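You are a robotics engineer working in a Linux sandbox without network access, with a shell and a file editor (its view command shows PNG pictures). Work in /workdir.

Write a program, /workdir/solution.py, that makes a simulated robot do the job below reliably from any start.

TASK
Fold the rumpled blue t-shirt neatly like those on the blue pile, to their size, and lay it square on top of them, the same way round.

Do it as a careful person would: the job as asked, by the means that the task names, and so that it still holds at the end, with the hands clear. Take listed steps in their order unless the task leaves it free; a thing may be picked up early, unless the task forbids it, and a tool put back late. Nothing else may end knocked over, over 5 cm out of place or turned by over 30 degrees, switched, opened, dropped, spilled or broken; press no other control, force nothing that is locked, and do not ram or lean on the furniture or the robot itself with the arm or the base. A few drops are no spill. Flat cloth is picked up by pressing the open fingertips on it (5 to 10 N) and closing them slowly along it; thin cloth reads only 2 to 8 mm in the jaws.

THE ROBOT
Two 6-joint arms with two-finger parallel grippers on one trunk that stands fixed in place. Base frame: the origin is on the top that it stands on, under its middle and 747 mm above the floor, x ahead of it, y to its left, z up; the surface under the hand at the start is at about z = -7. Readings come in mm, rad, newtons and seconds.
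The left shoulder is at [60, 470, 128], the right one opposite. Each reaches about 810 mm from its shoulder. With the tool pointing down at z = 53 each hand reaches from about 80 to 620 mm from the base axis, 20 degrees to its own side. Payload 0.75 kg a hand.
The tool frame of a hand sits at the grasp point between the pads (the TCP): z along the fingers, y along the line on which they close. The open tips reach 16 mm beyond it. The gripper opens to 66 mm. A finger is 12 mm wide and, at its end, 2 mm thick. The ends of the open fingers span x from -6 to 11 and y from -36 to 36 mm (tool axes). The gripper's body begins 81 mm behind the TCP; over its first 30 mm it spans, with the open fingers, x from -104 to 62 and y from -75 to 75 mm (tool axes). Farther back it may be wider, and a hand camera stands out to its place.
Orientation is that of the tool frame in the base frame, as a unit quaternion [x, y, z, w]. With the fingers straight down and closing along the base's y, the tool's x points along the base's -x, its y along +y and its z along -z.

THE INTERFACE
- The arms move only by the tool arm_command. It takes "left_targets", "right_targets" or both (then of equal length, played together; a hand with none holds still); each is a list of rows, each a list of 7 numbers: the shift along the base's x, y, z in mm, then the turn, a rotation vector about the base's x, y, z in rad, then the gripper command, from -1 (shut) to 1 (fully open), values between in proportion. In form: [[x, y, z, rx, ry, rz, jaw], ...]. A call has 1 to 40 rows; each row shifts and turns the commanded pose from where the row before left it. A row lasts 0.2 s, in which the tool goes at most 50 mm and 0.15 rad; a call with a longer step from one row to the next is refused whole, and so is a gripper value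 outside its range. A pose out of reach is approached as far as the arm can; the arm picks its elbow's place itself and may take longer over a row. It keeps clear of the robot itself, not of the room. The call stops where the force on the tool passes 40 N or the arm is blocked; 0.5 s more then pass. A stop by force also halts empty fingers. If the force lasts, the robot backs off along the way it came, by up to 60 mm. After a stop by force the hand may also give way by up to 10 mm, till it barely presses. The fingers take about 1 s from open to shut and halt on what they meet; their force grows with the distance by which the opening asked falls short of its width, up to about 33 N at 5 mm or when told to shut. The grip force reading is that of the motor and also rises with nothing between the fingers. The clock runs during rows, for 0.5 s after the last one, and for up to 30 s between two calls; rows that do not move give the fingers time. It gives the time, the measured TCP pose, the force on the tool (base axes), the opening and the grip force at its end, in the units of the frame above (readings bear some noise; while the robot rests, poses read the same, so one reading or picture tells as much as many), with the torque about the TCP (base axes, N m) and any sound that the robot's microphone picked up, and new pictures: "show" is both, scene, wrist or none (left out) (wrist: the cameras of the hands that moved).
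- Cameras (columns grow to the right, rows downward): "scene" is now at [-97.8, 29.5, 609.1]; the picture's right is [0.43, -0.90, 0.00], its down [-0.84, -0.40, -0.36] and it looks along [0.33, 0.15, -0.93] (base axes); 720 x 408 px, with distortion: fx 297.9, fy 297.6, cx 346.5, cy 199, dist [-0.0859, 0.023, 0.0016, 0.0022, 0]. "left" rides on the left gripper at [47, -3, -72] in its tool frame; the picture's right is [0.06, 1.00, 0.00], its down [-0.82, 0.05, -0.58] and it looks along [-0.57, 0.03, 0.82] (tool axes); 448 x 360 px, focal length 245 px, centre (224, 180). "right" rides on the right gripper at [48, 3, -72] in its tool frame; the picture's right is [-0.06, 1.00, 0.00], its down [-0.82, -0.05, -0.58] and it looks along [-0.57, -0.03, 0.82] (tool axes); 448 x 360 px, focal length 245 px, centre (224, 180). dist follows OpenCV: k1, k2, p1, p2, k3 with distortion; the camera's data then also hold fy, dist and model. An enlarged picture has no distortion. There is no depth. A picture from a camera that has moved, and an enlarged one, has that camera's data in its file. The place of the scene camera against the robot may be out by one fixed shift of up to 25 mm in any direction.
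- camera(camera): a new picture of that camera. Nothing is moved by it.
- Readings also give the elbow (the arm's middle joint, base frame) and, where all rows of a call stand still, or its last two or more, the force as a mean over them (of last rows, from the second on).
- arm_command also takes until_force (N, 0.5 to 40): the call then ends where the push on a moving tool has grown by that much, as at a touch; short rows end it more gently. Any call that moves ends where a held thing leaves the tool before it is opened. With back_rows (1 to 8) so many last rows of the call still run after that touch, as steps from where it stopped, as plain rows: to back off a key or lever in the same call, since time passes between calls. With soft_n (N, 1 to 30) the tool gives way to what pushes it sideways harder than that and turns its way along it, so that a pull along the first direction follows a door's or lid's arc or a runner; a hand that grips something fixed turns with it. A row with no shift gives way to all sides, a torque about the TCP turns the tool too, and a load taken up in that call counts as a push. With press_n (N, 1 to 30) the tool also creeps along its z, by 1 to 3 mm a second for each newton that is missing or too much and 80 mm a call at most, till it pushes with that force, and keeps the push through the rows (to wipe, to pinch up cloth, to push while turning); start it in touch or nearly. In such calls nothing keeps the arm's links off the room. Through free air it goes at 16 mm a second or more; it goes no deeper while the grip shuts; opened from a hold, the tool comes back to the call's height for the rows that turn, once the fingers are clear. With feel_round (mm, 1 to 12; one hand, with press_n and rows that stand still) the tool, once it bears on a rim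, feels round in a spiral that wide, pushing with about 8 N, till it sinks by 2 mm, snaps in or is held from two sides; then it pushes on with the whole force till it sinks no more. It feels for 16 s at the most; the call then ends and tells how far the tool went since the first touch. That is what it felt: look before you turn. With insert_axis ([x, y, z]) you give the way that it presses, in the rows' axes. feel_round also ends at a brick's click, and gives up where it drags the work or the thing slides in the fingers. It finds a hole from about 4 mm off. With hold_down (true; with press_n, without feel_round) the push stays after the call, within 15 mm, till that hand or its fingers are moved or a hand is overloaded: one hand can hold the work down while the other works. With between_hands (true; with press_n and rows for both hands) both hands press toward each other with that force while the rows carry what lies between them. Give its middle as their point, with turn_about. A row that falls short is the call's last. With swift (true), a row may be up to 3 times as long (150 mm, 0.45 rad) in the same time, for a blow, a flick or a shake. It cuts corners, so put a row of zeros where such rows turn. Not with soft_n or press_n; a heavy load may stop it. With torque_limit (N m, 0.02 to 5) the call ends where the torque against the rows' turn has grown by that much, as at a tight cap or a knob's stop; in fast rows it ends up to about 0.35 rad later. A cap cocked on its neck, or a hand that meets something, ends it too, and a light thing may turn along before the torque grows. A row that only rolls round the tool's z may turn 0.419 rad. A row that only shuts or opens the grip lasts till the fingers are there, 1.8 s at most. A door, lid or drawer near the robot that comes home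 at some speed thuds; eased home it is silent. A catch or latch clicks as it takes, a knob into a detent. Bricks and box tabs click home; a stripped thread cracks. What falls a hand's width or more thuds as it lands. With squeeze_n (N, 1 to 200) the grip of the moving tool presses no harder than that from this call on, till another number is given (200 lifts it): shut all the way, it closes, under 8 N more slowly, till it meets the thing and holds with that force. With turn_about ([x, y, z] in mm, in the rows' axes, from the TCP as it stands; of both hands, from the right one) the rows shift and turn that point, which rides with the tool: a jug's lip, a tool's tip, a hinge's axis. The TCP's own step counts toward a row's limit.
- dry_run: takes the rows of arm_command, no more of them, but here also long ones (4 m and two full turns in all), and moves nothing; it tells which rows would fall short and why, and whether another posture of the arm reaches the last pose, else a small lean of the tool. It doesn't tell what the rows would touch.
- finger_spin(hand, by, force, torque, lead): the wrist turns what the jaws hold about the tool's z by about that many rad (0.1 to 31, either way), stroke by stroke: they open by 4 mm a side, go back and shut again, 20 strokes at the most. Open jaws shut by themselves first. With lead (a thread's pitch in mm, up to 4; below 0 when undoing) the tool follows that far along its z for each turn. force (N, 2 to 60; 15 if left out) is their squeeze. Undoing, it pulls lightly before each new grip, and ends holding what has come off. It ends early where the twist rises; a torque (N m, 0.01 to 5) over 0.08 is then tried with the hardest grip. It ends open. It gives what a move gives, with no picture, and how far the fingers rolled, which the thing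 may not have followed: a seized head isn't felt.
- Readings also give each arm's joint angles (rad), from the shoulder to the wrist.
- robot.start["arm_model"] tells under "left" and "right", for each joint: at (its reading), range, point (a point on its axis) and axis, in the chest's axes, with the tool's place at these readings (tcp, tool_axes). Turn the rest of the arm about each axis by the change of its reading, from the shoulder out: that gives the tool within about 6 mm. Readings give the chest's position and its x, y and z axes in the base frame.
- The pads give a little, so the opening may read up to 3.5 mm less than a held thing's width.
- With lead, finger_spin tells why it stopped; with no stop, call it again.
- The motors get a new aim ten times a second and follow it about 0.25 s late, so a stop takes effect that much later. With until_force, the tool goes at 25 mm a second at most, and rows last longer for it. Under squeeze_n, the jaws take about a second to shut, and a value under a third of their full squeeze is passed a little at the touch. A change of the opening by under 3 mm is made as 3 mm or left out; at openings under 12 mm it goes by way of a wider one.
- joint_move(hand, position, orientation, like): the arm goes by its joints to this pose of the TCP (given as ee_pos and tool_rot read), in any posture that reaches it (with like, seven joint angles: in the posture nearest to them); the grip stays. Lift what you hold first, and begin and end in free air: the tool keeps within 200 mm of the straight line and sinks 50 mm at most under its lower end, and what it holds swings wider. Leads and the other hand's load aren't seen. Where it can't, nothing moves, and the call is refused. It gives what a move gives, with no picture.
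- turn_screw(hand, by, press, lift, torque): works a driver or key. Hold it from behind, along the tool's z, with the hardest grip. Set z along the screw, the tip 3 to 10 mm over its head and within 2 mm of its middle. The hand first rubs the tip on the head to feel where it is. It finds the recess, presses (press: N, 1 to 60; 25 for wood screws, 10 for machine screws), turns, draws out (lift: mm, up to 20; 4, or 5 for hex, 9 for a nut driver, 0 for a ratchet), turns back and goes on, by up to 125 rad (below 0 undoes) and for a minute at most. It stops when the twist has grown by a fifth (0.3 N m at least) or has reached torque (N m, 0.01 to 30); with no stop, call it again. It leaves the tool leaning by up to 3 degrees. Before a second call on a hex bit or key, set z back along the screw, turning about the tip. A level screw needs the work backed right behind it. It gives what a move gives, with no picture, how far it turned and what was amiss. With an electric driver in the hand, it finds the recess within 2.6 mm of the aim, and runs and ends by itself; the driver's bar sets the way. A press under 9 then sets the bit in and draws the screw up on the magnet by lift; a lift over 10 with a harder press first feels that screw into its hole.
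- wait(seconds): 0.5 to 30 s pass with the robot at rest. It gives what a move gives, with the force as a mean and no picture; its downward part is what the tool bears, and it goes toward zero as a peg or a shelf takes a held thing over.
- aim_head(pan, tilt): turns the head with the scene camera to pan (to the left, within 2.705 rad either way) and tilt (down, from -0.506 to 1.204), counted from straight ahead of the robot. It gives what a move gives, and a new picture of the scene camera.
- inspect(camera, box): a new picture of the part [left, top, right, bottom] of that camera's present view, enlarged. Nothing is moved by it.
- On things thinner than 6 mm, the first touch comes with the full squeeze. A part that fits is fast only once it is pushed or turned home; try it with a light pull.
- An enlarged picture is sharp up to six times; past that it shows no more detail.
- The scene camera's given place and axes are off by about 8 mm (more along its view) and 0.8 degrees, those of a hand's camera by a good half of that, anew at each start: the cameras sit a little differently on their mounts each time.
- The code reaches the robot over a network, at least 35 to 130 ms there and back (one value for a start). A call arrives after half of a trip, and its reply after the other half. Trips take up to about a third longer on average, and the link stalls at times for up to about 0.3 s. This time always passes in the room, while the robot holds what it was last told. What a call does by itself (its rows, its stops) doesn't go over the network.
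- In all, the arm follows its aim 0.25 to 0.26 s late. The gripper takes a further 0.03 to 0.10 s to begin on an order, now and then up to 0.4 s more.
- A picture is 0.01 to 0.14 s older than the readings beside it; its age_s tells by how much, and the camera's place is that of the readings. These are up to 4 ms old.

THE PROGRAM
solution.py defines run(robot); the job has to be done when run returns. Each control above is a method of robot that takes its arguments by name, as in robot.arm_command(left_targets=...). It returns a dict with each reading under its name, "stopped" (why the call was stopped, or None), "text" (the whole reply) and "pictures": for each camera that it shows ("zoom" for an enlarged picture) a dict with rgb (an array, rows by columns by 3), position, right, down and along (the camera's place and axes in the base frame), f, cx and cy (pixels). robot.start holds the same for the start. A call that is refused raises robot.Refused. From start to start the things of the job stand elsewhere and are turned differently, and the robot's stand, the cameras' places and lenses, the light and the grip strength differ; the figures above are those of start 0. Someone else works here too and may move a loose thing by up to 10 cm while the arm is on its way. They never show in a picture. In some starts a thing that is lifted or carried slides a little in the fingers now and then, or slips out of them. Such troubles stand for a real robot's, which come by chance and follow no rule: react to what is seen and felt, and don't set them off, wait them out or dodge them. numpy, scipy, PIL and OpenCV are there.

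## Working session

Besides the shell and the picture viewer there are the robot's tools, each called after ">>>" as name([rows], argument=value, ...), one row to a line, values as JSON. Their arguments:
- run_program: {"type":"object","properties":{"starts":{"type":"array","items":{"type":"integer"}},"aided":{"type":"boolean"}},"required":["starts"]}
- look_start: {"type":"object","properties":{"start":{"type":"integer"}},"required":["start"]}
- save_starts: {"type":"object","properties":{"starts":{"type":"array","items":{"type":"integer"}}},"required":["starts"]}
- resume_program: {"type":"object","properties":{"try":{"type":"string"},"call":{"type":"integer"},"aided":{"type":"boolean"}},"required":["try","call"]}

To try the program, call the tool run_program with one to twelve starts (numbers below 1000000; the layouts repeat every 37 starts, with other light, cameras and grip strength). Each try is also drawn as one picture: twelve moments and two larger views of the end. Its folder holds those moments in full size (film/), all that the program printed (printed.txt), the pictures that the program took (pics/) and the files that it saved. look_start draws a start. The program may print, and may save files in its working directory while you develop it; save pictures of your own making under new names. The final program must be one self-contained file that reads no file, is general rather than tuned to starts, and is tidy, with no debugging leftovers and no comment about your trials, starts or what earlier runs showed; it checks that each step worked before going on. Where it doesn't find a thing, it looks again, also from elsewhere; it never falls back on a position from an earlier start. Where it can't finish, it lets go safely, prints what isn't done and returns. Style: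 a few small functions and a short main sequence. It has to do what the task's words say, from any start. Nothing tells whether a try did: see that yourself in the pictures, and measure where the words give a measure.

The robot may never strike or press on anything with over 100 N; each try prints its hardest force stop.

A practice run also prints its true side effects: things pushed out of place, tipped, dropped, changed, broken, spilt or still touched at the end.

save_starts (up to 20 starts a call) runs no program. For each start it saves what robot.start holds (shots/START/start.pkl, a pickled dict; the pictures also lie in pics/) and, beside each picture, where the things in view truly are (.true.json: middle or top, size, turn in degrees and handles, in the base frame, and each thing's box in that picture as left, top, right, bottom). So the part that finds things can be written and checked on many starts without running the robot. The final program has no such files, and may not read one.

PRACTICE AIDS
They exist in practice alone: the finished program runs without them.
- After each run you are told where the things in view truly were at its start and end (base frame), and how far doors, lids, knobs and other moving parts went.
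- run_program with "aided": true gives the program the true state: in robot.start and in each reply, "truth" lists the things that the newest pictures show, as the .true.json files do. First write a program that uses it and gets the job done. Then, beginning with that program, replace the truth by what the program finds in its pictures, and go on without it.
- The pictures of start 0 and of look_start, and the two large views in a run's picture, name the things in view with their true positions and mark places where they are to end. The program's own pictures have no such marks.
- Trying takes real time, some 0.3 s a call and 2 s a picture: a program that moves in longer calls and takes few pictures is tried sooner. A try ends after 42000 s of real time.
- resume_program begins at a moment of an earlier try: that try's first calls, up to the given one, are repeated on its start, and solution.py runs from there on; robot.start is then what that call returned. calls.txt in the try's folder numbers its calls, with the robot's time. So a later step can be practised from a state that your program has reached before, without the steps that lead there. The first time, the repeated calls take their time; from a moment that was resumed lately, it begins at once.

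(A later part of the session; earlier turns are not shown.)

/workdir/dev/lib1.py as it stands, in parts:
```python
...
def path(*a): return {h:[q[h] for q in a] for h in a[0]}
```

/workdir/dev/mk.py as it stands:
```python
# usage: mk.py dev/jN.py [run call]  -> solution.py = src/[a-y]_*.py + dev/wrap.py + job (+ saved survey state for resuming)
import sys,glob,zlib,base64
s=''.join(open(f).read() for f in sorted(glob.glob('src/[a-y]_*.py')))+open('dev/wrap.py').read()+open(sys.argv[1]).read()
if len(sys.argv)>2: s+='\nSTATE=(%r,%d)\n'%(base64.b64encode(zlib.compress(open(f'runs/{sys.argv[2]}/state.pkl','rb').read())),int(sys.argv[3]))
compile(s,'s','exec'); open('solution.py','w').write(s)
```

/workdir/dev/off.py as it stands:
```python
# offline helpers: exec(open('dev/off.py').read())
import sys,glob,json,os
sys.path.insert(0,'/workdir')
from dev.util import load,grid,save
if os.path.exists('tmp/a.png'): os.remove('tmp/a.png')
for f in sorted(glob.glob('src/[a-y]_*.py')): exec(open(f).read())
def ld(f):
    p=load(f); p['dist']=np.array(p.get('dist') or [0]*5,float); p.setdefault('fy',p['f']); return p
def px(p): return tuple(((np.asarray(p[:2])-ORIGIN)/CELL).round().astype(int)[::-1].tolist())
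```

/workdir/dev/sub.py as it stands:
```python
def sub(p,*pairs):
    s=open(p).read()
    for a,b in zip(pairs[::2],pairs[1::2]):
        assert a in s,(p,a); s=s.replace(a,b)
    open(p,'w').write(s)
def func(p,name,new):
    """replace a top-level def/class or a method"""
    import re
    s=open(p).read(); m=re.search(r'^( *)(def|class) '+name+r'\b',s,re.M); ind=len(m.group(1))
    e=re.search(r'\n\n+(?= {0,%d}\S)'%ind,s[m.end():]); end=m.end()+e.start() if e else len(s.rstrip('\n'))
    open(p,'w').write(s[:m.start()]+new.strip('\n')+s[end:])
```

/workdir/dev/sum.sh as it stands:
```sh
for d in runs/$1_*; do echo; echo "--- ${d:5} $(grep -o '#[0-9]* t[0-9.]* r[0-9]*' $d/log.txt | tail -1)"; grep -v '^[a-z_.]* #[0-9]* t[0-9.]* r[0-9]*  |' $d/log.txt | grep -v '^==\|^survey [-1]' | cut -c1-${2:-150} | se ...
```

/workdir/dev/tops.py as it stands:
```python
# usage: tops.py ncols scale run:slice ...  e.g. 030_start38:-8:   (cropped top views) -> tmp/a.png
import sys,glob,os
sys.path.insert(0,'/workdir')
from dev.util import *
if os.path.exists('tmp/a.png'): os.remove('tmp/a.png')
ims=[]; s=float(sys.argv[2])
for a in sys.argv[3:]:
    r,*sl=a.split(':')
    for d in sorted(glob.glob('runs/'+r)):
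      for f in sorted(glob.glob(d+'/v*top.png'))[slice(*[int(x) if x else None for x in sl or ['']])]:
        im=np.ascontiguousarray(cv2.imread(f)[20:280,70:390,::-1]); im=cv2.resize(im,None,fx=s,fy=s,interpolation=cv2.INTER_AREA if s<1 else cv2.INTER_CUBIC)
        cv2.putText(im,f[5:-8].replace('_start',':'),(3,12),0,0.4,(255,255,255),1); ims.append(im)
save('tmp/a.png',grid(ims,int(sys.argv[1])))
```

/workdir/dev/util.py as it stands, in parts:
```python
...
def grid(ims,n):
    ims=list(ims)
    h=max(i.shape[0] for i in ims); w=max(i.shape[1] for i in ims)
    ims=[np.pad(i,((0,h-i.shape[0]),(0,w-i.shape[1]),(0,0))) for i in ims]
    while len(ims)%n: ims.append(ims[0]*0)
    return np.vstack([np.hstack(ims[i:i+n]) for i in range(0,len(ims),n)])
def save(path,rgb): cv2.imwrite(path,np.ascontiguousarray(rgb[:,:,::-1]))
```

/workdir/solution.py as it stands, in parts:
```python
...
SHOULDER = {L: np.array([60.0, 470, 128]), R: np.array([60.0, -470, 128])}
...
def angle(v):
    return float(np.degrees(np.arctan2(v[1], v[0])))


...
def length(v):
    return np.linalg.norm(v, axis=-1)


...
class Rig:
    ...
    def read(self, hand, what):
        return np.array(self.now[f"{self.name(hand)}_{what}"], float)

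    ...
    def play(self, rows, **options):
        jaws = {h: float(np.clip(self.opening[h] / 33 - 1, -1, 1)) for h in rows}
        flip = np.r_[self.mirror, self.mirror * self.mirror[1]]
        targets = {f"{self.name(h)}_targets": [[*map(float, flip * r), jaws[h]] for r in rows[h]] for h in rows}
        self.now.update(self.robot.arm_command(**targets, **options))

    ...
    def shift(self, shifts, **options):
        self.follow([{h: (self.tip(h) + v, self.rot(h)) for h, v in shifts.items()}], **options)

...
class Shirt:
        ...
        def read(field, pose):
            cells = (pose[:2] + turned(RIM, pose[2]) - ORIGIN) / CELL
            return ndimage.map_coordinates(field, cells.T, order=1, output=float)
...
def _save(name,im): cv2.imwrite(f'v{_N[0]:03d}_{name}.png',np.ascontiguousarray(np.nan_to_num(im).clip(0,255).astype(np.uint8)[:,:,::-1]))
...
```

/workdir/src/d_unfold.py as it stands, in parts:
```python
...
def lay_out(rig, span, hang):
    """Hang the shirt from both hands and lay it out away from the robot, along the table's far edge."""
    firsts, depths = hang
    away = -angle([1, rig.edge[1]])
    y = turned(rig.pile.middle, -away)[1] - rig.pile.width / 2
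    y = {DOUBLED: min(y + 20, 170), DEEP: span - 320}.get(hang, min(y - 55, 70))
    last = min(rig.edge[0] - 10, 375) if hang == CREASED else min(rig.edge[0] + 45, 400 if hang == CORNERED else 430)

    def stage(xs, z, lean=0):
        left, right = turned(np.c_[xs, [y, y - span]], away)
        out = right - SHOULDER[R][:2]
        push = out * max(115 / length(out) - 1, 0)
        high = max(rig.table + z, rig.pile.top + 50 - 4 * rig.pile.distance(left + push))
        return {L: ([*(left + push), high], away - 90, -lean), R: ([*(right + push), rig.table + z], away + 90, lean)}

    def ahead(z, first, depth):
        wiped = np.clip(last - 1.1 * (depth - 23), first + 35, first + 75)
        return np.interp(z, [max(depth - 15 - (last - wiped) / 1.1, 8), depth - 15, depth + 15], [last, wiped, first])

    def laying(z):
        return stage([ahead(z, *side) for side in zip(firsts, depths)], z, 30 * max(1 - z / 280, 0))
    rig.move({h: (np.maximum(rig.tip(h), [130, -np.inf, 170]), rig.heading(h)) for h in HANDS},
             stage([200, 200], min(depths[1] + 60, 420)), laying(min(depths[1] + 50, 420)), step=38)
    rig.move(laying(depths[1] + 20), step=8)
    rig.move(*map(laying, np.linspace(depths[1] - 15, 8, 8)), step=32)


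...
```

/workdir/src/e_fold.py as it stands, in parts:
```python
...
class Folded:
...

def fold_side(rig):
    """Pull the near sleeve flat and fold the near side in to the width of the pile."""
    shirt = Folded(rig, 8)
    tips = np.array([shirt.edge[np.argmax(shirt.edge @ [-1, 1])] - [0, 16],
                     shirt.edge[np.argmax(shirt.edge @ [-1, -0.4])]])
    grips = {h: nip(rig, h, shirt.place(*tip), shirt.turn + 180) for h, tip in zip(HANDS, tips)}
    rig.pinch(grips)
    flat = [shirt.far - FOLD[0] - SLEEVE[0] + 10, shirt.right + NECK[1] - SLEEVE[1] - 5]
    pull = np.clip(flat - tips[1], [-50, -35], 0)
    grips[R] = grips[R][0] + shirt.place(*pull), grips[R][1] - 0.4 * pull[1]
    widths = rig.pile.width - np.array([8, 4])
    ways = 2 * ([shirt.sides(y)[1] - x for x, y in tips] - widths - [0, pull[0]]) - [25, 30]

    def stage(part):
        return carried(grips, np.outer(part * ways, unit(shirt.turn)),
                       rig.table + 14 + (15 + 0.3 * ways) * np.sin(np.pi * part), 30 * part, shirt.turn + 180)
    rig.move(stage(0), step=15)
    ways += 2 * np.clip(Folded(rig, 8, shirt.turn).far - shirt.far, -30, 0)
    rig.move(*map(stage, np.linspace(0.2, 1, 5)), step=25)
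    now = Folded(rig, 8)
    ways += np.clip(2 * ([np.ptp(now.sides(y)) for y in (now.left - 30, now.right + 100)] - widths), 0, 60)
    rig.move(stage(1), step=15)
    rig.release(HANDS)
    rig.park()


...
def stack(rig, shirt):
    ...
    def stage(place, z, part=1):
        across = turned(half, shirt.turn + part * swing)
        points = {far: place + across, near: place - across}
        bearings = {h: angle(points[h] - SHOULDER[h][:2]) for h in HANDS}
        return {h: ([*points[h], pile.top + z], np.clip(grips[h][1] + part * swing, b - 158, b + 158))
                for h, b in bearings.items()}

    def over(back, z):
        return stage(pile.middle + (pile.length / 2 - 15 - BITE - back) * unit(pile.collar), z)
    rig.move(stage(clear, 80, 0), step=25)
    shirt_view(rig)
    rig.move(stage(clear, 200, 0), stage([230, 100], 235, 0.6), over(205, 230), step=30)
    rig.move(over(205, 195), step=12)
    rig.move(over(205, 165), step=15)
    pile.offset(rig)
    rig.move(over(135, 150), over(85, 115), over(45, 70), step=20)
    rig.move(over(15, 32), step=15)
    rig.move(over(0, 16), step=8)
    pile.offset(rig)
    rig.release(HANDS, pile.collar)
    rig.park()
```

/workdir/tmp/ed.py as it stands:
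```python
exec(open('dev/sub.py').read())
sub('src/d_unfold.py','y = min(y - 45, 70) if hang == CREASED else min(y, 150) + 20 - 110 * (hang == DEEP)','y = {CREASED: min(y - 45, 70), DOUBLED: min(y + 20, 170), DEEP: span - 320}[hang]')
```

```bash
cd /workdir && for r in 034_start37 034_start45; do grep -E '^survey [-1]|FOLDED' runs/$r/log.txt | sed -n '1p;2p;5p'; grep -B3 -m1 'PILE MOVED' runs/$r/log.txt | cut -c1-170; done; grep 'lay_out' runs/034_start45/log.txt | tail -1 | cut -c1-250
```

```text
survey -1.0 [ 6.36e+02 -5.00e-02] pile [130. 231.] 2.4 190 231 50.8 table -4.0
FOLDED turn 1.3112895910050781 near,far,right,left [  88.  399. -340.   98.] size 311 438
FOLDED turn 0.8112895910050781 near,far,right,left [ 200.  384. -328.  106.] size 185 434
FOLDED turn 0.8112895910050781 near,far,right,left [ 200.  384. -328.  106.] size 185 434
pinch.press.move #141 t278.2 r1810  |l [354,115,43] h1 t2 F[2,-3,4] g39.8 |r [223,104,39] h-0 t40 F[-1,-3,2] g39.8  T[[297,106,8],[263,101,6],[322,-224,12],[245,-234,-4],
pinch.press.move #142 t279.4 r1812  |l [354,107,-2] h1 t0 F[1,-3,3] g39.8 |r [226,109,9] h1 t28 F[-2,-1,11] g38.7  T[[297,106,8],[263,101,6],[322,-224,12],[245,-234,-4],[
PILE MOVED 142 pinch.press.move [-4. -1. -1. -4.]
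survey 1.0 [ 4.2e+02 -1.1e-01] pile [176. 162.] -173.4 192 230 54.4 table -4.0
FOLDED turn 3.311289591005078 near,far,right,left [ 111.  408. -402.   31.] size 296 433
FOLDED turn 4.811289591005078 near,far,right,left [ 206.  378. -405.   15.] size 172 421
pinch.press.move #82 t170.5 r1260  |l [348,44,49] h5 t8 F[3,-2,4] g39.6 |r [225,27,47] h4 t22 F[0,4,5] g40.0  T[[258,38,2],[313,40,4],[262,-285,1],[328,-283,19],[313,-365
pinch.press.move #83 t171.7 r1264  |l [350,40,3] h5 t9 F[1,-2,2] g39.6 |r [223,35,5] h5 t21 F[0,3,14] g38.8  T[[258,38,2],[313,40,3],[262,-285,1],[328,-283,19],[313,-365,
pinch.press.grip #84 t173.3 r1284  |l [350,39,-4] h5 t9 F[4,-3,12] g39.2 |r [224,36,2] h5 t21 F[0,2,8] g39.6  T[[258,38,2],[314,40,3],[262,-285,1],[328,-283,19],[313,-365
PILE MOVED 84 pinch.press.grip [ 0.  2. -3.  0.]
open_out.lay_out.move #63 t138.6 r1108  |l [376,45,-1] h-83 t31 F[-13,12,1] g4.0 |r [414,-326,-1] h96 t31 F[-13,-2,0] g4.4  T[[169,40,-5],[340,55,4],[284,-284,6],[109,-274,-6],[331,-368,-5]]
```

```bash
cd /workdir && python3 - <<'EOF'
exec(open('dev/sub.py').read())
sub('src/d_unfold.py','min(y - 55, 70)','min(y - 75, 60)')
sub('src/e_fold.py','''        points = {far: place + across, near: place - across}
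        bearings = {h: angle(points[h] - SHOULDER[h][:2]) for h in HANDS}
        return {h: ([*points[h], pile.top + z], np.clip(grips[h][1] + part * swing, b - 158, b + 158))
                for h, b in bearings.items()}
''','''        return {h: ([*point, pile.top + z], eased(h, point, grips[h][1] + part * swing))
                for h, point in ((far, place + across), (near, place - across))}
''','''def fold_side(rig):''','''def eased(hand, point, heading):
    """The nearest heading that a wrist can take at a point; a stretched arm allows less twist."""
    arm = point - SHOULDER[hand][:2]
    free = np.clip(765 - length(arm), 0, 158)
    return np.clip(heading, angle(arm) - free, angle(arm) + free)


def fold_side(rig):''','over(205, 230)','over(195, 225)','over(205, 195)','over(195, 195)','over(205, 165)','over(195, 165)')
EOF
for a in "237 298 183 480" "255 279 180 484" "84 241 4 592"; do echo "== $a"; python3 dev/fake.py $a | sed -n '/fold_half/,/^lay/p' | awk 'NR==22||NR==24||NR==25||NR==29'; done; python3 dev/mk.py dev/j4.py; tail -12 solution.py
```

```text
== 237 298 183 480
   l [358, 380, 283] h83 r0 p15 c0 | r [366, 229, 283] h68 r0 p90 c165
   l [358, 380, 223] h83 r0 p15 c0 | r [366, 229, 223] h68 r0 p78 c36
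   l [298, 377, 208] h83 r0 p15 c0 | r [306, 226, 208] h93 r-5 p72 c27
   l [164, 370, 74] h83 r0 p15 c0 | r [172, 218, 74] h93 r0 p39 c0
== 255 279 180 484
   l [380, 355, 283] h80 r0 p15 c0 | r [380, 203, 283] h84 r0 p90 c155
   l [380, 355, 223] h80 r0 p15 c0 | r [380, 203, 223] h84 r0 p78 c36
   l [320, 355, 208] h80 r0 p15 c0 | r [320, 203, 208] h90 r0 p66 c17
   l [186, 355, 74] h80 r0 p15 c0 | r [186, 203, 74] h90 r0 p39 c0
== 84 241 4 592
   r [-36, 156, 283] h-33 r30 p-42 c149 | l [-46, 308, 283] h-86 r0 p33 c1
   r [-36, 156, 223] h-33 r20 p-39 c103 | l [-46, 308, 223] h-86 r0 p33 c1
   r [24, 161, 208] h-40 r20 p-33 c88 | l [13, 312, 208] h-86 r0 p18 c12
   r [159, 170, 74] h-36 r20 p-15 c52 | l [148, 322, 74] h-86 r-5 p15 c18
        log('FAILED',_tb.format_exc()[-700:] if not isinstance(e,Setback) else e)
STEPS=8
BITE=30
def job(rig):
    global BITE
    BITE=(30,38)[int(abs(rig.robot.start['left_ee_pos'][0])*10)%2]; log('BITE',BITE)
    if rig.pile is None: survey(rig)
    open_out(rig)
    log('== fold_side'); fold_side(rig)
    log('== fold_half'); p=fold_half(rig)
    log('== stack'); stack(rig,p)
    rig.pile.offset(rig)
```

>>> run_program(starts=[39,41,42,43,45,46,58,60], aided=true)

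```text
start 39: the program ran to its end; ended at 85 s after 49 calls; force stops 0; side effects: shop shirt is still touched; picture: runs/036_start39/film.png
truly, at the start (base frame, mm): rumpled blue t-shirt middle [201.0, -207.0, 19.0], its own corners (two of the hem, then the upper outer ends) [[182.0, -202.0, -6.0], [222.0, -256.0, -6.0], [247.0, -289.0, -2.0], [128.0, -140.0, -6.0]], the middle of its top edge [212.0, -321.0, -6.0], 24% lying open; folded blue t-shirt middle [184.0, 232.0, 45.0], turned 87.0 degrees; folded blue t-shirt middle [171.0, 233.0, 24.0], turned 89.0 degrees; folded blue t-shirt middle [180.0, 230.0, 3.0], turned 86.0 degrees
truly, at the end (base frame, mm): rumpled blue t-shirt middle [428.0, 208.0, -295.0], its own corners (two of the hem, then the upper outer ends) [[482.0, 307.0, -237.0], [426.0, 169.0, -1.0], [465.0, 287.0, -345.0], [358.0, 197.0, -515.0]], the middle of its top edge [400.0, 253.0, -445.0], 12% lying open; folded blue t-shirt middle [180.0, 230.0, 3.0], turned 86.0 degrees; folded blue t-shirt middle [184.0, 233.0, 45.0], turned 87.0 degrees; folded blue t-shirt middle [171.0, 234.0, 24.0], turned 89.0 degrees

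start 41: the program ran to its end; ended at 152 s after 76 calls; force stops 0; side effects: none; picture: runs/036_start41/film.png
truly, at the start (base frame, mm): rumpled blue t-shirt middle [126.0, 146.0, 23.0], its own corners (two of the hem, then the upper outer ends) [[143.0, 139.0, -2.0], [111.0, 197.0, -2.0], [91.0, 234.0, 2.0], [189.0, 70.0, -2.0]], the middle of its top edge [130.0, 261.0, -2.0], 24% lying open; folded blue t-shirt middle [84.0, -241.0, 49.0], turned -94.0 degrees; folded blue t-shirt middle [97.0, -243.0, 28.0], turned -93.0 degrees; folded blue t-shirt middle [89.0, -239.0, 7.0], turned -96.0 degrees
truly, at the end (base frame, mm): rumpled blue t-shirt middle [242.0, 22.0, 10.0], its own corners (two of the hem, then the upper outer ends) [[306.0, 82.0, 20.0], [158.0, 140.0, 8.0], [240.0, 36.0, 16.0], [195.0, 61.0, 10.0]], the middle of its top edge [264.0, 142.0, -1.0], 31% lying open; folded blue t-shirt middle [84.0, -242.0, 49.0], turned -94.0 degrees; folded blue t-shirt middle [97.0, -244.0, 28.0], turned -93.0 degrees; folded blue t-shirt middle [89.0, -240.0, 7.0], turned -96.0 degrees

start 42: the program ran to its end; ended at 159 s after 84 calls; force stops 0; side effects: shop shirt is still touched; picture: runs/036_start42/film.png
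truly, at the start (base frame, mm): rumpled blue t-shirt middle [262.0, -199.0, 17.0], its own corners (two of the hem, then the upper outer ends) [[247.0, -187.0, -7.0], [264.0, -252.0, -7.0], [275.0, -293.0, -3.0], [219.0, -110.0, -8.0]], the middle of its top edge [231.0, -309.0, -7.0], 24% lying open; folded blue t-shirt middle [203.0, 244.0, 43.0], turned 94.0 degrees; folded blue t-shirt middle [190.0, 244.0, 22.0], turned 95.0 degrees; folded blue t-shirt middle [199.0, 241.0, 2.0], turned 92.0 degrees
truly, at the end (base frame, mm): rumpled blue t-shirt middle [247.0, -146.0, -2.0], its own corners (two of the hem, then the upper outer ends) [[109.0, 39.0, -7.0], [309.0, 92.0, -3.0], [257.0, -233.0, 10.0], [74.0, -261.0, -8.0]], the middle of its top edge [295.0, -330.0, -7.0], 78% lying open; folded blue t-shirt middle [203.0, 245.0, 43.0], turned 94.0 degrees; folded blue t-shirt middle [190.0, 245.0, 22.0], turned 95.0 degrees; folded blue t-shirt middle [199.0, 242.0, 2.0], turned 92.0 degrees

start 43: the program ran to its end; ended at 140 s after 76 calls; force stops 0; side effects: shop shirt is still touched; picture: runs/036_start43/film.png
truly, at the start (base frame, mm): rumpled blue t-shirt middle [147.0, -170.0, 20.0], its own corners (two of the hem, then the upper outer ends) [[128.0, -168.0, -4.0], [176.0, -215.0, -4.0], [206.0, -244.0, 0.0], [64.0, -116.0, -4.0]], the middle of its top edge [177.0, -281.0, -4.0], 24% lying open; folded blue t-shirt middle [137.0, 192.0, 47.0], turned 92.0 degrees; folded blue t-shirt middle [124.0, 193.0, 26.0], turned 93.0 degrees; folded blue t-shirt middle [133.0, 190.0, 5.0], turned 91.0 degrees
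truly, at the end (base frame, mm): rumpled blue t-shirt middle [421.0, -369.0, -290.0], its own corners (two of the hem, then the upper outer ends) [[438.0, -285.0, -348.0], [463.0, -318.0, -515.0], [387.0, -370.0, -491.0], [417.0, -388.0, -9.0]], the middle of its top edge [488.0, -411.0, -253.0], 11% lying open; folded blue t-shirt middle [133.0, 190.0, 5.0], turned 91.0 degrees; folded blue t-shirt middle [124.0, 193.0, 26.0], turned 93.0 degrees; folded blue t-shirt middle [137.0, 193.0, 47.0], turned 92.0 degrees

start 45: the program ran to its end; ended at 234 s after 117 calls; force stops 0; side effects: none; picture: runs/036_start45/film.png
truly, at the start (base frame, mm): rumpled blue t-shirt middle [295.0, -241.0, 19.0], its own corners (two of the hem, then the upper outer ends) [[276.0, -239.0, -5.0], [324.0, -285.0, -5.0], [355.0, -314.0, -1.0], [212.0, -188.0, -6.0]], the middle of its top edge [326.0, -351.0, -5.0], 24% lying open; folded blue t-shirt middle [176.0, 163.0, 45.0], turned 96.0 degrees
truly, at the end (base frame, mm): rumpled blue t-shirt middle [190.0, 192.0, 66.0], its own corners (two of the hem, then the upper outer ends) [[117.0, 57.0, 68.0], [100.0, 213.0, 82.0], [196.0, 154.0, 87.0], [294.0, 80.0, 12.0]], the middle of its top edge [217.0, 272.0, 76.0], 35% lying open; folded blue t-shirt middle [176.0, 163.0, 45.0], turned 96.0 degrees; folded blue t-shirt middle [163.0, 162.0, 24.0], turned 97.0 degrees; folded blue t-shirt middle [172.0, 160.0, 3.0], turned 95.0 degrees

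start 46: the program ran to its end; ended at 157 s after 89 calls; force stops 0; side effects: shop shirt is still touched; picture: runs/036_start46/film.png
truly, at the start (base frame, mm): rumpled blue t-shirt middle [225.0, 192.0, 26.0], its own corners (two of the hem, then the upper outer ends) [[241.0, 181.0, 1.0], [223.0, 245.0, 1.0], [210.0, 286.0, 5.0], [271.0, 104.0, 1.0]], the middle of its top edge [254.0, 303.0, 1.0], 23% lying open; folded blue t-shirt middle [160.0, -225.0, 52.0], turned -94.0 degrees; folded blue t-shirt middle [173.0, -226.0, 31.0], turned -92.0 degrees; folded blue t-shirt middle [165.0, -223.0, 10.0], turned -95.0 degrees
truly, at the end (base frame, mm): rumpled blue t-shirt middle [282.0, 78.0, 5.0], its own corners (two of the hem, then the upper outer ends) [[40.0, 74.0, 2.0], [167.0, 258.0, 1.0], [483.0, 240.0, 20.0], [242.0, -6.0, 17.0]], the middle of its top edge [449.0, -18.0, 4.0], 82% lying open; folded blue t-shirt middle [173.0, -227.0, 31.0], turned -92.0 degrees; folded blue t-shirt middle [165.0, -223.0, 10.0], turned -95.0 degrees; folded blue t-shirt middle [160.0, -225.0, 52.0], turned -94.0 degrees

start 58: the program ran to its end; ended at 236 s after 115 calls; force stops 0; side effects: none; picture: runs/036_start58/film.png
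truly, at the start (base frame, mm): rumpled blue t-shirt middle [279.0, -72.0, 22.0], its own corners (two of the hem, then the upper outer ends) [[260.0, -68.0, -2.0], [304.0, -118.0, -2.0], [333.0, -150.0, 2.0], [200.0, -12.0, -3.0]], the middle of its top edge [301.0, -184.0, -2.0], 24% lying open; folded blue t-shirt middle [237.0, 298.0, 49.0], turned 93.0 degrees; folded blue t-shirt middle [224.0, 298.0, 27.0], turned 94.0 degrees; folded blue t-shirt middle [233.0, 295.0, 7.0], turned 91.0 degrees
truly, at the end (base frame, mm): rumpled blue t-shirt middle [277.0, 323.0, 64.0], its own corners (two of the hem, then the upper outer ends) [[155.0, 235.0, 74.0], [130.0, 322.0, 67.0], [255.0, 252.0, 80.0], [439.0, 351.0, -1.0]], the middle of its top edge [237.0, 396.0, 91.0], 36% lying open; folded blue t-shirt middle [237.0, 298.0, 49.0], turned 93.0 degrees; folded blue t-shirt middle [224.0, 298.0, 27.0], turned 94.0 degrees; folded blue t-shirt middle [233.0, 295.0, 7.0], turned 91.0 degrees

start 60: the program ran to its end; ended at 83 s after 46 calls; force stops 0; side effects: shop shirt is still touched; picture: runs/036_start60/film.png
truly, at the start (base frame, mm): rumpled blue t-shirt middle [126.0, -220.0, 20.0], its own corners (two of the hem, then the upper outer ends) [[110.0, -211.0, -5.0], [135.0, -273.0, -5.0], [152.0, -312.0, -1.0], [71.0, -138.0, -5.0]], the middle of its top edge [111.0, -334.0, -5.0], 24% lying open; folded blue t-shirt middle [114.0, 224.0, 46.0], turned 96.0 degrees; folded blue t-shirt middle [101.0, 223.0, 25.0], turned 97.0 degrees
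truly, at the end (base frame, mm): rumpled blue t-shirt middle [436.0, -260.0, -232.0], its own corners (two of the hem, then the upper outer ends) [[419.0, -246.0, -290.0], [473.0, -235.0, -452.0], [426.0, -268.0, -445.0], [423.0, -246.0, -4.0]], the middle of its top edge [429.0, -327.0, -228.0], 14% lying open; folded blue t-shirt middle [110.0, 222.0, 4.0], turned 95.0 degrees; folded blue t-shirt middle [101.0, 224.0, 25.0], turned 97.0 degrees; folded blue t-shirt middle [114.0, 225.0, 46.0], turned 96.0 degrees
```

```bash
cd /workdir; bash dev/sum.sh 036 | cut -c1-620; python3 dev/tops.py 8 0.58 036_start39:2:4 036_start60:2:4 036_start43:2:6 036_start42:2:6 036_start41:2:6 036_start46:2:10
```

```text
--- 036_start39 #48 t85.4 r695
BITE 38;0.99 a-90 2.8 down 65988; [[-226,267],[209,251]] -> (D,[L]);0.76 a163 11.1 down 27052; [[100,54],[-25,529]] -> None;FAILED the shirt is not in sight;
--- 036_start41 #76 t152.3 r871
BITE 30;0.97 a-161 5.0 up 78228; [[-126,-3],[-12,418]] -> ([[103,20],[105,382]],[L,R]);0.93 a-172 8.0 down 70320;F 4.5  275 424;F 4.5  233 377;F 10.0  184 394;F 5.5  188 421;F 5.5  190 375;F 5.5  210 212;FAILED an arm did not get to its place;
--- 036_start42 #84 t159.0 r997
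BITE 38;0.97 a133 4.0 up 63812; [[164,43],[-190,327]] -> (F1,[R]);0.97 a-167 4.3 down 86660; [[-119,9],[-62,377]] -> ([[103,20],[105,382]],[L,R]);0.98 a-172 4.6 up 90368; [[-108,26],[-76,401]] -> ([[103,20],[105,382]],[L,R]);0.93 a-169 7.8 down 88948;F 6.5  315 432;pinch.press.move #77 t150.9 r942 stopped in row 4 Lhand): the arm was blocked (arm near the robot's body); t |l [81,1,67] h-74 t3 F[-1,9,-4] g54.;SHORT 79 5 [1.522,-0.171,0,2.592,-0.005,0.675,-0.161]Relbow: [60,-462,434]Ljoints allow a turn about the tool's z of: [1.57;SHORT 83 5 522,-0.171,0,2.592,-0.005,0.675,-0.161]Relbow: [60,-462,434]Ljoints allow
--- 036_start43 #76 t140.4 r942
BITE 30;0.97 a134 3.5 up 71480; [[140,28],[-213,336]] -> (F1,[R]);0.8 a32 16.0 down 75020; [[203,406],[18,78]] -> None;0.97 a126 3.8 up 55884; [[187,75],[-232,359]] -> (S,[L]);FAILED the fingers did not catch the cloth;
--- 036_start45 #116 t234.3 r1560
BITE 38;0.97 a137 2.6 up 66676; [[157,29],[-167,303]] -> (F1,[R]);0.94 a-164 6.0 down 86436; [[-126,16],[-62,383]] -> ([[103,20],[105,382]],[L,R]);0.96 a-173 4.9 up 80484; [[-75,10],[-64,385]] -> ([[103,20],[105,382]],[L,R]);0.94 a-171 7.3 down 78444;F 7.5  286 428;F 7.5  239 355;F 8.0  173 404;F 7.0  183 415;F 7.0  152 290;F 7.0  187 211;OFFSET [13 5];OFFSET None;OFFSET None;
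--- 036_start46 #89 t157.2 r1134
BITE 38;0.94 a-142 5.9 down 62112; [[-141,17],[59,389]] -> (D,[R]);0.97 a139 4.0 up 65992; [[171,38],[-216,339]] -> (F1,[R]);0.8 a-97 14.3 down 58268; [[-283,150],[73,265]] -> None;0.86 a125 13.4 up 41756; [[273,129],[-203,337]] -> None;0.81 a-60 15.8 down 97028; [[-49,414],[233,313]] -> None;SHORT 88 5 : 33.2Rjoint angles: [0.663,0.934,0,0.815,0.485,1.536,-0.707] right_elbow: [278,-299.9,259.1]Ljoints allow a turn ab;FAILED the fingers did not catch the cloth;
--- 036_start58 #114 t236.2 r1557
BITE 38;0.98 a133 2.7 up 69444; [[155,25],[-178,306]] -> (F1,[R]);0.97 a-167 3.8 down 90220; [[-130,9],[-66,377]] -> ([[103,20],[105,382]],[L,R]);0.97 a-176 4.5 up 84248; [[-78,18],[-72,393]] -> ([[103,20],[105,382]],[L,R]);0.96 a-174 5.3 down 82256;F 3.5  297 431;F 3.5  244 394;F 5.0  176 412;F 5.5  177 419;F 5.5  184 319;F 5.5  196 211;SHORT 104 5 this posture; short by 4.0 mm and 0.017 rad)Ljoints allow a turn about the tool's z of: [4.887,-1.222]Rjoints allow a turn abo;OFFSET [16 12];OFFSET None;OFFSET None;
--- 036_start60 #46 t82.5 r562
BITE 30;0.98 a-83 3.6 down 66948; [[-238,270],[213,258]] -> (D,[L]);FAILED the fingers did not catch the cloth;
```

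View /workdir/tmp/a.png

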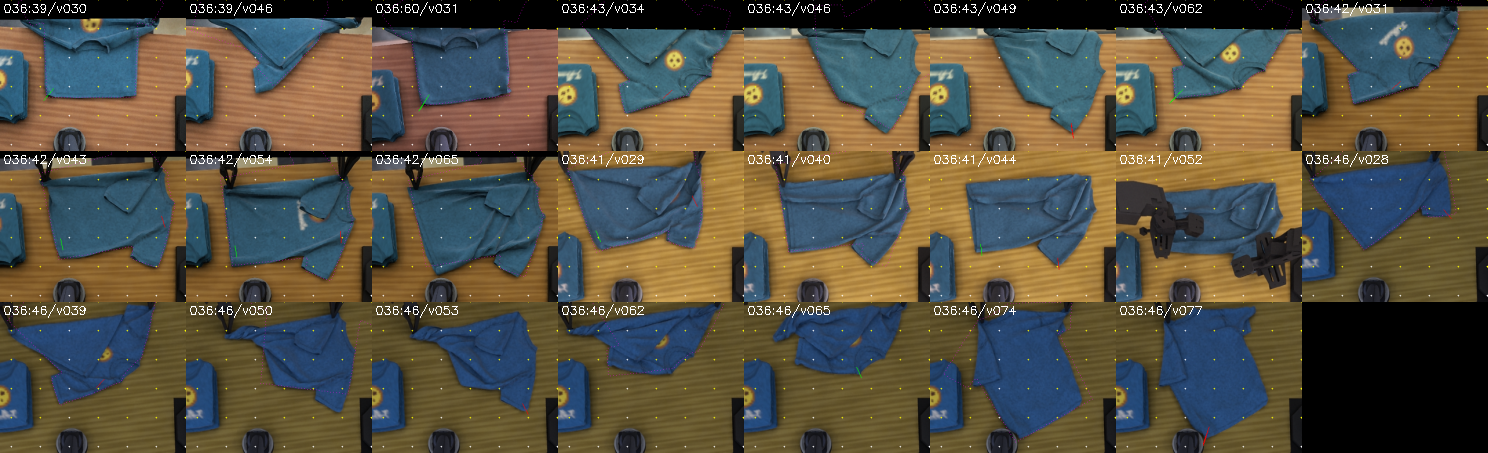

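```bash
cd /workdir && for r in 43:4[2-5] 46:4[6-9] 42:\(39\|4[0-2]\) 42:6[1-4]; do grep -E " #${r#*:} " runs/036_start${r%%:*}/log.txt | sed 's/^[a-z_.]* //; s/ t[0-9.]* r[0-9]* / /; s/ F\[[^]]*\]//g; s/ h-*[0-9]* t[0-9]*//g'; echo; done; python3 dev/end.py 240 -6,-4,-3,-2,-1 036_start45 036_start58
```

```text
#42  |r [171,-144,12] g1.8  T[[292,-50,10],[408,130,12],[110,-10,-3],[393,-281,-120],[251,-209,-3]]
#43  |l [43,17,348] g3.7 |r [-22,-350,363] g1.8  T[[-12,-185,214],[39,11,358],[-70,-276,259],[-21,-282,-4],[-58,-358,244]]
#44  |l [37,20,321] g3.7 |r [-30,-347,321] g1.8  T[[-7,-177,173],[34,12,329],[-66,-271,214],[-24,-258,-4],[-66,-352,200]]
#45  |l [396,36,1] g3.7 |r [413,-340,1] g1.8  T[[263,-79,-4],[398,31,3],[301,-261,7],[50,-256,-4],[292,-345,-3]]

#46  |r [216,-112,13] g2.9  T[[385,207,1],[247,-37,10],[482,-280,5],[149,16,8],[241,-191,5]]
#47  |l [43,20,356] g1.6 |r [28,-344,375] g2.9  T[[42,19,335],[48,-170,206],[27,-331,37],[-17,-277,256],[31,-379,293]]
#48  |l [34,22,328] g1.6 |r [26,-356,327] g2.9  T[[33,23,308],[52,-172,183],[30,-316,1],[-13,-286,209],[39,-386,245]]
#49  |l [384,93,6] g1.6 |r [454,-275,8] g3.1  T[[376,102,2],[303,-119,6],[122,-294,11],[324,-226,16],[382,-327,2]]

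#39  |r [206,-90,5] g2.9  T[[281,-12,-7],[409,194,-5],[134,47,-1],[465,-272,0],[236,-163,-7]]
#40  |l [41,64,347] g3.6 |r [-16,-306,367] g2.9  T[[44,2,99],[36,58,346],[-25,-228,235],[3,-308,49],[-9,-352,301]]
#41  |l [33,61,320] g3.6 |r [-21,-308,316] g2.9  T[[52,11,64],[27,55,318],[-18,-226,187],[21,-294,2],[-7,-353,250]]
#42  |l [391,85,5] g3.6 |r [415,-287,0] g2.9  T[[139,30,-7],[385,86,-7],[281,-206,3],[104,-296,-6],[360,-329,-7]]

#61  |l [149,74,4] g1.9 |r [198,-298,15] g3.8  T[[348,96,-1],[122,86,-7],[76,-265,-3],[243,-243,4],[288,-326,-7]]
#62  |l [69,54,362] g1.9 |r [-13,-307,352] g4.1  T[[53,18,102],[62,61,308],[-26,-258,241],[38,-253,37],[-1,-351,261]]
#63  |l [65,64,320] g1.9 |r [-19,-304,319] g4.1  T[[73,13,64],[60,67,266],[-28,-256,207],[47,-256,5],[-7,-350,229]]
#64  |l [366,89,3] g1.9 |r [387,-285,4] g3.8  T[[109,36,-7],[308,97,-3],[267,-237,10],[74,-261,-7],[307,-331,-7]]
```

View /workdir/tmp/a.png

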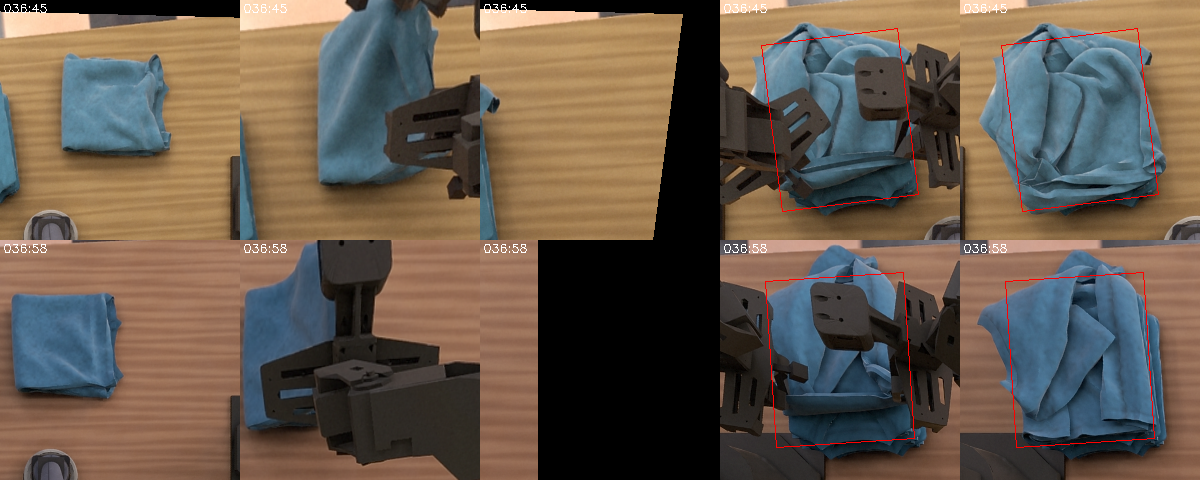

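```bash
cd /workdir && for r in 45 58 41; do sed -n '/== stack/,$p' runs/036_start$r/log.txt | grep -v press | head -5 | sed 's/^[a-z_.]* //; s/ r[0-9]* / /; s/ F\[[^]]*\]//g' | cut -c1-260; sed -n '/== stack/,$p' runs/036_start$r/log.txt | grep press | tail -1 | cut -c1-150; echo; done; grep -E ' #4[2-5] ' runs/036_start43/log.txt | cut -c1-40; ls runs/036_start43/film; grep -E ' #4[6-9] ' runs/036_start46/log.txt | cut -c1-40; ls runs/036_start46/film
```

```text
== stack
#101 t208.9  |l [339,-217,7] h-53 t47 g4.8 |r [207,-213,-1] h8 t39 g3.2  T[[196,-228,9],[329,-222,5],[217,-149,4],[277,-117,20],[257,-228,-3]]
#102 t209.7  |l [337,-212,11] h-53 t44 g4.4 |r [205,-220,19] h8 t39 g3.2  T[[193,-235,30],[328,-215,9],[217,-150,3],[276,-115,20],[261,-229,-5]]
#103 t211.8  |l [330,-125,128] h-53 t29 g4.4 |r [195,-137,139] h7 t39 g3.2  T[[184,-153,150],[316,-125,112],[246,-143,36],[267,-77,27],[311,-173,25]]
#105 t216.6  |l [306,239,305] h36 t18 g4.4 |r [312,113,276] h97 t53 g3.2  T[[330,91,268],[305,224,282],[303,181,189],[290,81,14],[347,237,186]]
pinch.press.grip #100 t206.8 r1324  |l [340,-216,7] h-53 t46 F[-6,17,6] g40.0 |r [206,-214,-1] h8 t39 F[-2,-1,10] g39.6  T[[184,-231,8],[314,-231,3],[

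== stack
#99 t208.0  |l [355,-110,7] h-5 t34 g7.2 |r [197,-110,6] h6 t54 g3.2  T[[217,-125,9],[327,-131,14],[219,-48,6],[292,-61,18],[266,-129,3]]
#100 t208.9  |l [352,-107,26] h-4 t33 g6.8 |r [196,-117,25] h6 t54 g3.2  T[[218,-129,21],[323,-129,27],[219,-48,5],[291,-59,20],[267,-130,6]]
#101 t210.8  |l [339,-31,123] h-4 t18 g6.8 |r [182,-32,140] h5 t39 g3.2  T[[193,-54,135],[313,-54,128],[222,-43,37],[272,-8,72],[304,-66,58]]
#103 t216.5  |l [370,384,301] h84 t16 g6.5 |r [371,234,276] h66 t87 g3.2  T[[391,235,275],[392,363,301],[413,337,178],[378,310,204],[384,392,231]]
pinch.press.grip #98 t202.4 r1256  |l [350,-111,7] h-5 t33 F[-5,9,9] g39.6 |r [197,-111,6] h6 t54 F[-3,-5,11] g39.2  T[[223,-124,3],[313,-134,8],[216,

== stack
FAILED an arm did not get to its place
pinch.press.move #76 t152.3 r871  |l [177,-97,114] h-5 t53 F[1,19,-1] g39.6 |r [338,-111,82] h6 t15 F[1,2,5] g40.3  T[[306,-82,20],[158,-140,8],[240,-

open_out.pinch.shift #42 t78.6 r505  |r 
open_out.lay_out.move #43 t83.3 r543  |l
open_out.lay_out.move #44 t85.3 r559  |l
open_out.lay_out.move #45 t91.1 r611  |l
00_0s.png
01_9s.png
02_22s.png
03_35s.png
04_49s.png
05_62s.png
06_78s.png
07_91s.png
08_103s.png
09_118s.png
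10_131s.png
11_140s.png
open_out.pinch.shift #46 t82.5 r604  |r 
open_out.lay_out.move #47 t87.4 r647  |l
open_out.lay_out.move #48 t89.3 r661  |l
open_out.lay_out.move #49 t95.0 r707  |l
00_0s.png
01_9s.png
02_25s.png
03_45s.png
04_58s.png
05_72s.png
06_83s.png
07_95s.png
08_109s.png
09_130s.png
10_146s.png
11_157s.png
```

```bash
cd /workdir && cat > dev/crop.py <<'EOF'
# usage: crop.py ncols scale x y half run:idx,idx ... (marked top views cropped round x,y) -> tmp/a.png
import sys,glob,os
sys.path.insert(0,'/workdir')
from dev.util import *
if os.path.exists('tmp/a.png'): os.remove('tmp/a.png')
ims=[]; s,x,y,hx,hy=map(float,sys.argv[2:7])
r0=int(439-(x+200)/2-70); c0=int(599-(y+600)/2-110)
for a in sys.argv[7:]:
    r,ix=a.split(':')
    for d in sorted(glob.glob('runs/'+r)):
      fs=sorted(glob.glob(d+'/v*top.png'))
      for i in ix.split(','):
        f=fs[int(i)]; im=cv2.imread(f)[max(r0-int(hx/2),0):r0+int(hx/2),c0-int(hy/2):c0+int(hy/2),::-1]
        im=cv2.resize((255*(im/255)**.8).astype(np.uint8),None,fx=s,fy=s,interpolation=cv2.INTER_AREA if s<1 else cv2.INTER_CUBIC)
        cv2.putText(im,f[5:-8].replace('_start',':'),(3,12),0,0.4,(255,255,255),1); ims.append(im)
save('tmp/a.png',grid(ims,int(sys.argv[1])))
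EOF
python3 dev/crop.py 5 1.1 270 -150 160 260 036_start58:-4,-2 036_start45:-4,-2 036_start41:-6,-5,-4,-3,-2,-1; tail -4 runs/036_start41/log.txt | cut -c1-200; tail -3 runs/036_start41/calls.txt | cut -c1-300
```

```text
== stack
pinch.press.move #75 t151.5 r870  |l [176,-96,114] h-5 t53 F[2,18,-1] g39.6 |r [336,-119,107] h6 t14 F[-5,-9,-2] g40.3  T[[306,-82,20],[158,-140,8],[240,-36,16],[195,-61,10],[264,-142,-1]]
pinch.press.move #76 t152.3 r871  |l [177,-97,114] h-5 t53 F[1,19,-1] g39.6 |r [338,-111,82] h6 t15 F[1,2,5] g40.3  T[[306,-82,20],[158,-140,8],[240,-36,16],[195,-61,10],[264,-142,-1]]
FAILED an arm did not get to its place
74 147.8 s inspect
75 151.5 s arm_command
76 152.3 s arm_command
```

View /workdir/tmp/a.png

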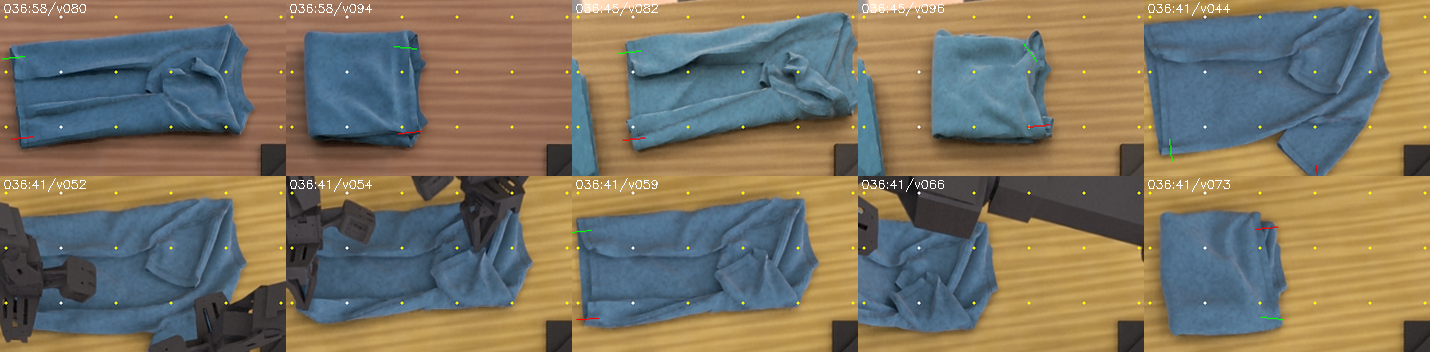

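```bash
cd /workdir && cat > dev/j7.py <<'EOF'
def job(rig):
    def snap(n):
        p=rig.robot.aim_head(pan=-0.75,tilt=1.1); _save(n,p['pictures']['scene']['rgb']); rig.now.update(p)
    rig.shift(dict.fromkeys(HANDS,[170,0,50]),step=25); snap('a')
    rig.play({h:np.array([[0,0,s*60,0,0,0] for s in (1,-1,1,-1,0)]) for h in HANDS},swift=True); snap('b')
    rig.play({h:np.array([[s*80,0,0,0,0,0] for s in (1,-1,1,-1,0)]) for h in HANDS},swift=True); snap('c')
    rig.shift({L:[0,-50,0],R:[0,100,0]}); rig.shift({L:[0,50,0],R:[0,-100,0]}); snap('d')
EOF
python3 dev/mk.py dev/j7.py 036_start46 48; tail -c 300 solution.py | head -c 100
```

```text
ZLA/cXSTZezzXelP109zgwP/shNG8c+HZL2L6Xgg6k3PbU3LzPKlP9ocs7kArXHIjYgo6VAAAAAAAAAAAAAAAAAAAAAAAAAAAAAA
```

>>> resume_program(try="036_start46", call=48, aided=true)

```text
start 46: the program ran to its end; ended at 98 s after 8 calls; force stops 0; side effects: shop shirt is still touched; picture: runs/037_start46/film.png
truly, at the start (base frame, mm): rumpled blue t-shirt middle [225.0, 192.0, 26.0], its own corners (two of the hem, then the upper outer ends) [[241.0, 181.0, 1.0], [223.0, 245.0, 1.0], [210.0, 286.0, 5.0], [271.0, 104.0, 1.0]], the middle of its top edge [254.0, 303.0, 1.0], 23% lying open; folded blue t-shirt middle [160.0, -225.0, 52.0], turned -94.0 degrees; folded blue t-shirt middle [173.0, -226.0, 31.0], turned -92.0 degrees; folded blue t-shirt middle [165.0, -223.0, 10.0], turned -95.0 degrees
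truly, at the end (base frame, mm): rumpled blue t-shirt middle [230.0, 199.0, 254.0], its own corners (two of the hem, then the upper outer ends) [[183.0, -29.0, 342.0], [251.0, 140.0, 200.0], [265.0, 322.0, 43.0], [214.0, 280.0, 257.0]], the middle of its top edge [281.0, 358.0, 303.0], 14% lying open; folded blue t-shirt middle [160.0, -225.0, 52.0], turned -94.0 degrees; folded blue t-shirt middle [173.0, -227.0, 31.0], turned -92.0 degrees; folded blue t-shirt middle [165.0, -223.0, 10.0], turned -95.0 degrees
```

```bash
cd /workdir && cat runs/037_start46/log.txt | sed 's/^[a-z_.]* //; s/ t[0-9.]* r[0-9]* / /; s/ F\[[^]]*\]//g; s/ h-*[0-9]* t[0-9]*//g' | cut -c1-200; python3 - <<'EOF'
from dev.util import *
import glob
save('tmp/a.png',grid([cv2.imread(f)[:,:,::-1] for f in sorted(glob.glob('runs/037_start46/v*.png'))[::3]],2))
EOF
```

```text
#50  |l [175,22,362] g1.6 |r [174,-361,368] g2.9  T[[172,23,340],[205,-175,224],[212,-324,34],[153,-290,248],[200,-388,288]]
#52  |l [175,22,366] g1.6 |r [175,-360,381] g2.9  T[[172,23,344],[202,-177,232],[207,-329,46],[149,-292,261],[201,-387,301]]
SHORT 52 5 the shoulder); short by 62.0 mm and 0.0 rad) left joints allow a turn about the tool's z of: [1.92, -4.014] right joints allow a turn about the tool's z of: [2.967, -2.967] chest position: 
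#54  |l [186,25,366] g1.6 |r [250,-360,382] g2.9  T[[184,25,344],[249,-168,242],[228,-321,49],[231,-290,263],[276,-381,299]]
SHORT 54 5 is stretched; short by 70.0 mm and 0.0 rad) left joints allow a turn about the tool's z of: [1.745, -4.189] right joints allow a turn about the tool's z of: [2.967, -2.967] chest position: 
#56  |l [186,25,365] g1.6 |r [253,-330,382] g2.9  T[[183,29,342],[251,-141,201],[264,-323,43],[214,-281,257],[280,-358,303]]
SHORT 56 3  is stretched; short by 16.0 mm and 0.0 rad) left joints allow a turn about the tool's z of: [1.92, -4.189] right joints allow a turn about the tool's z of: [2.967, -2.967] chest position: 
FAILED an arm did not get to its place
```

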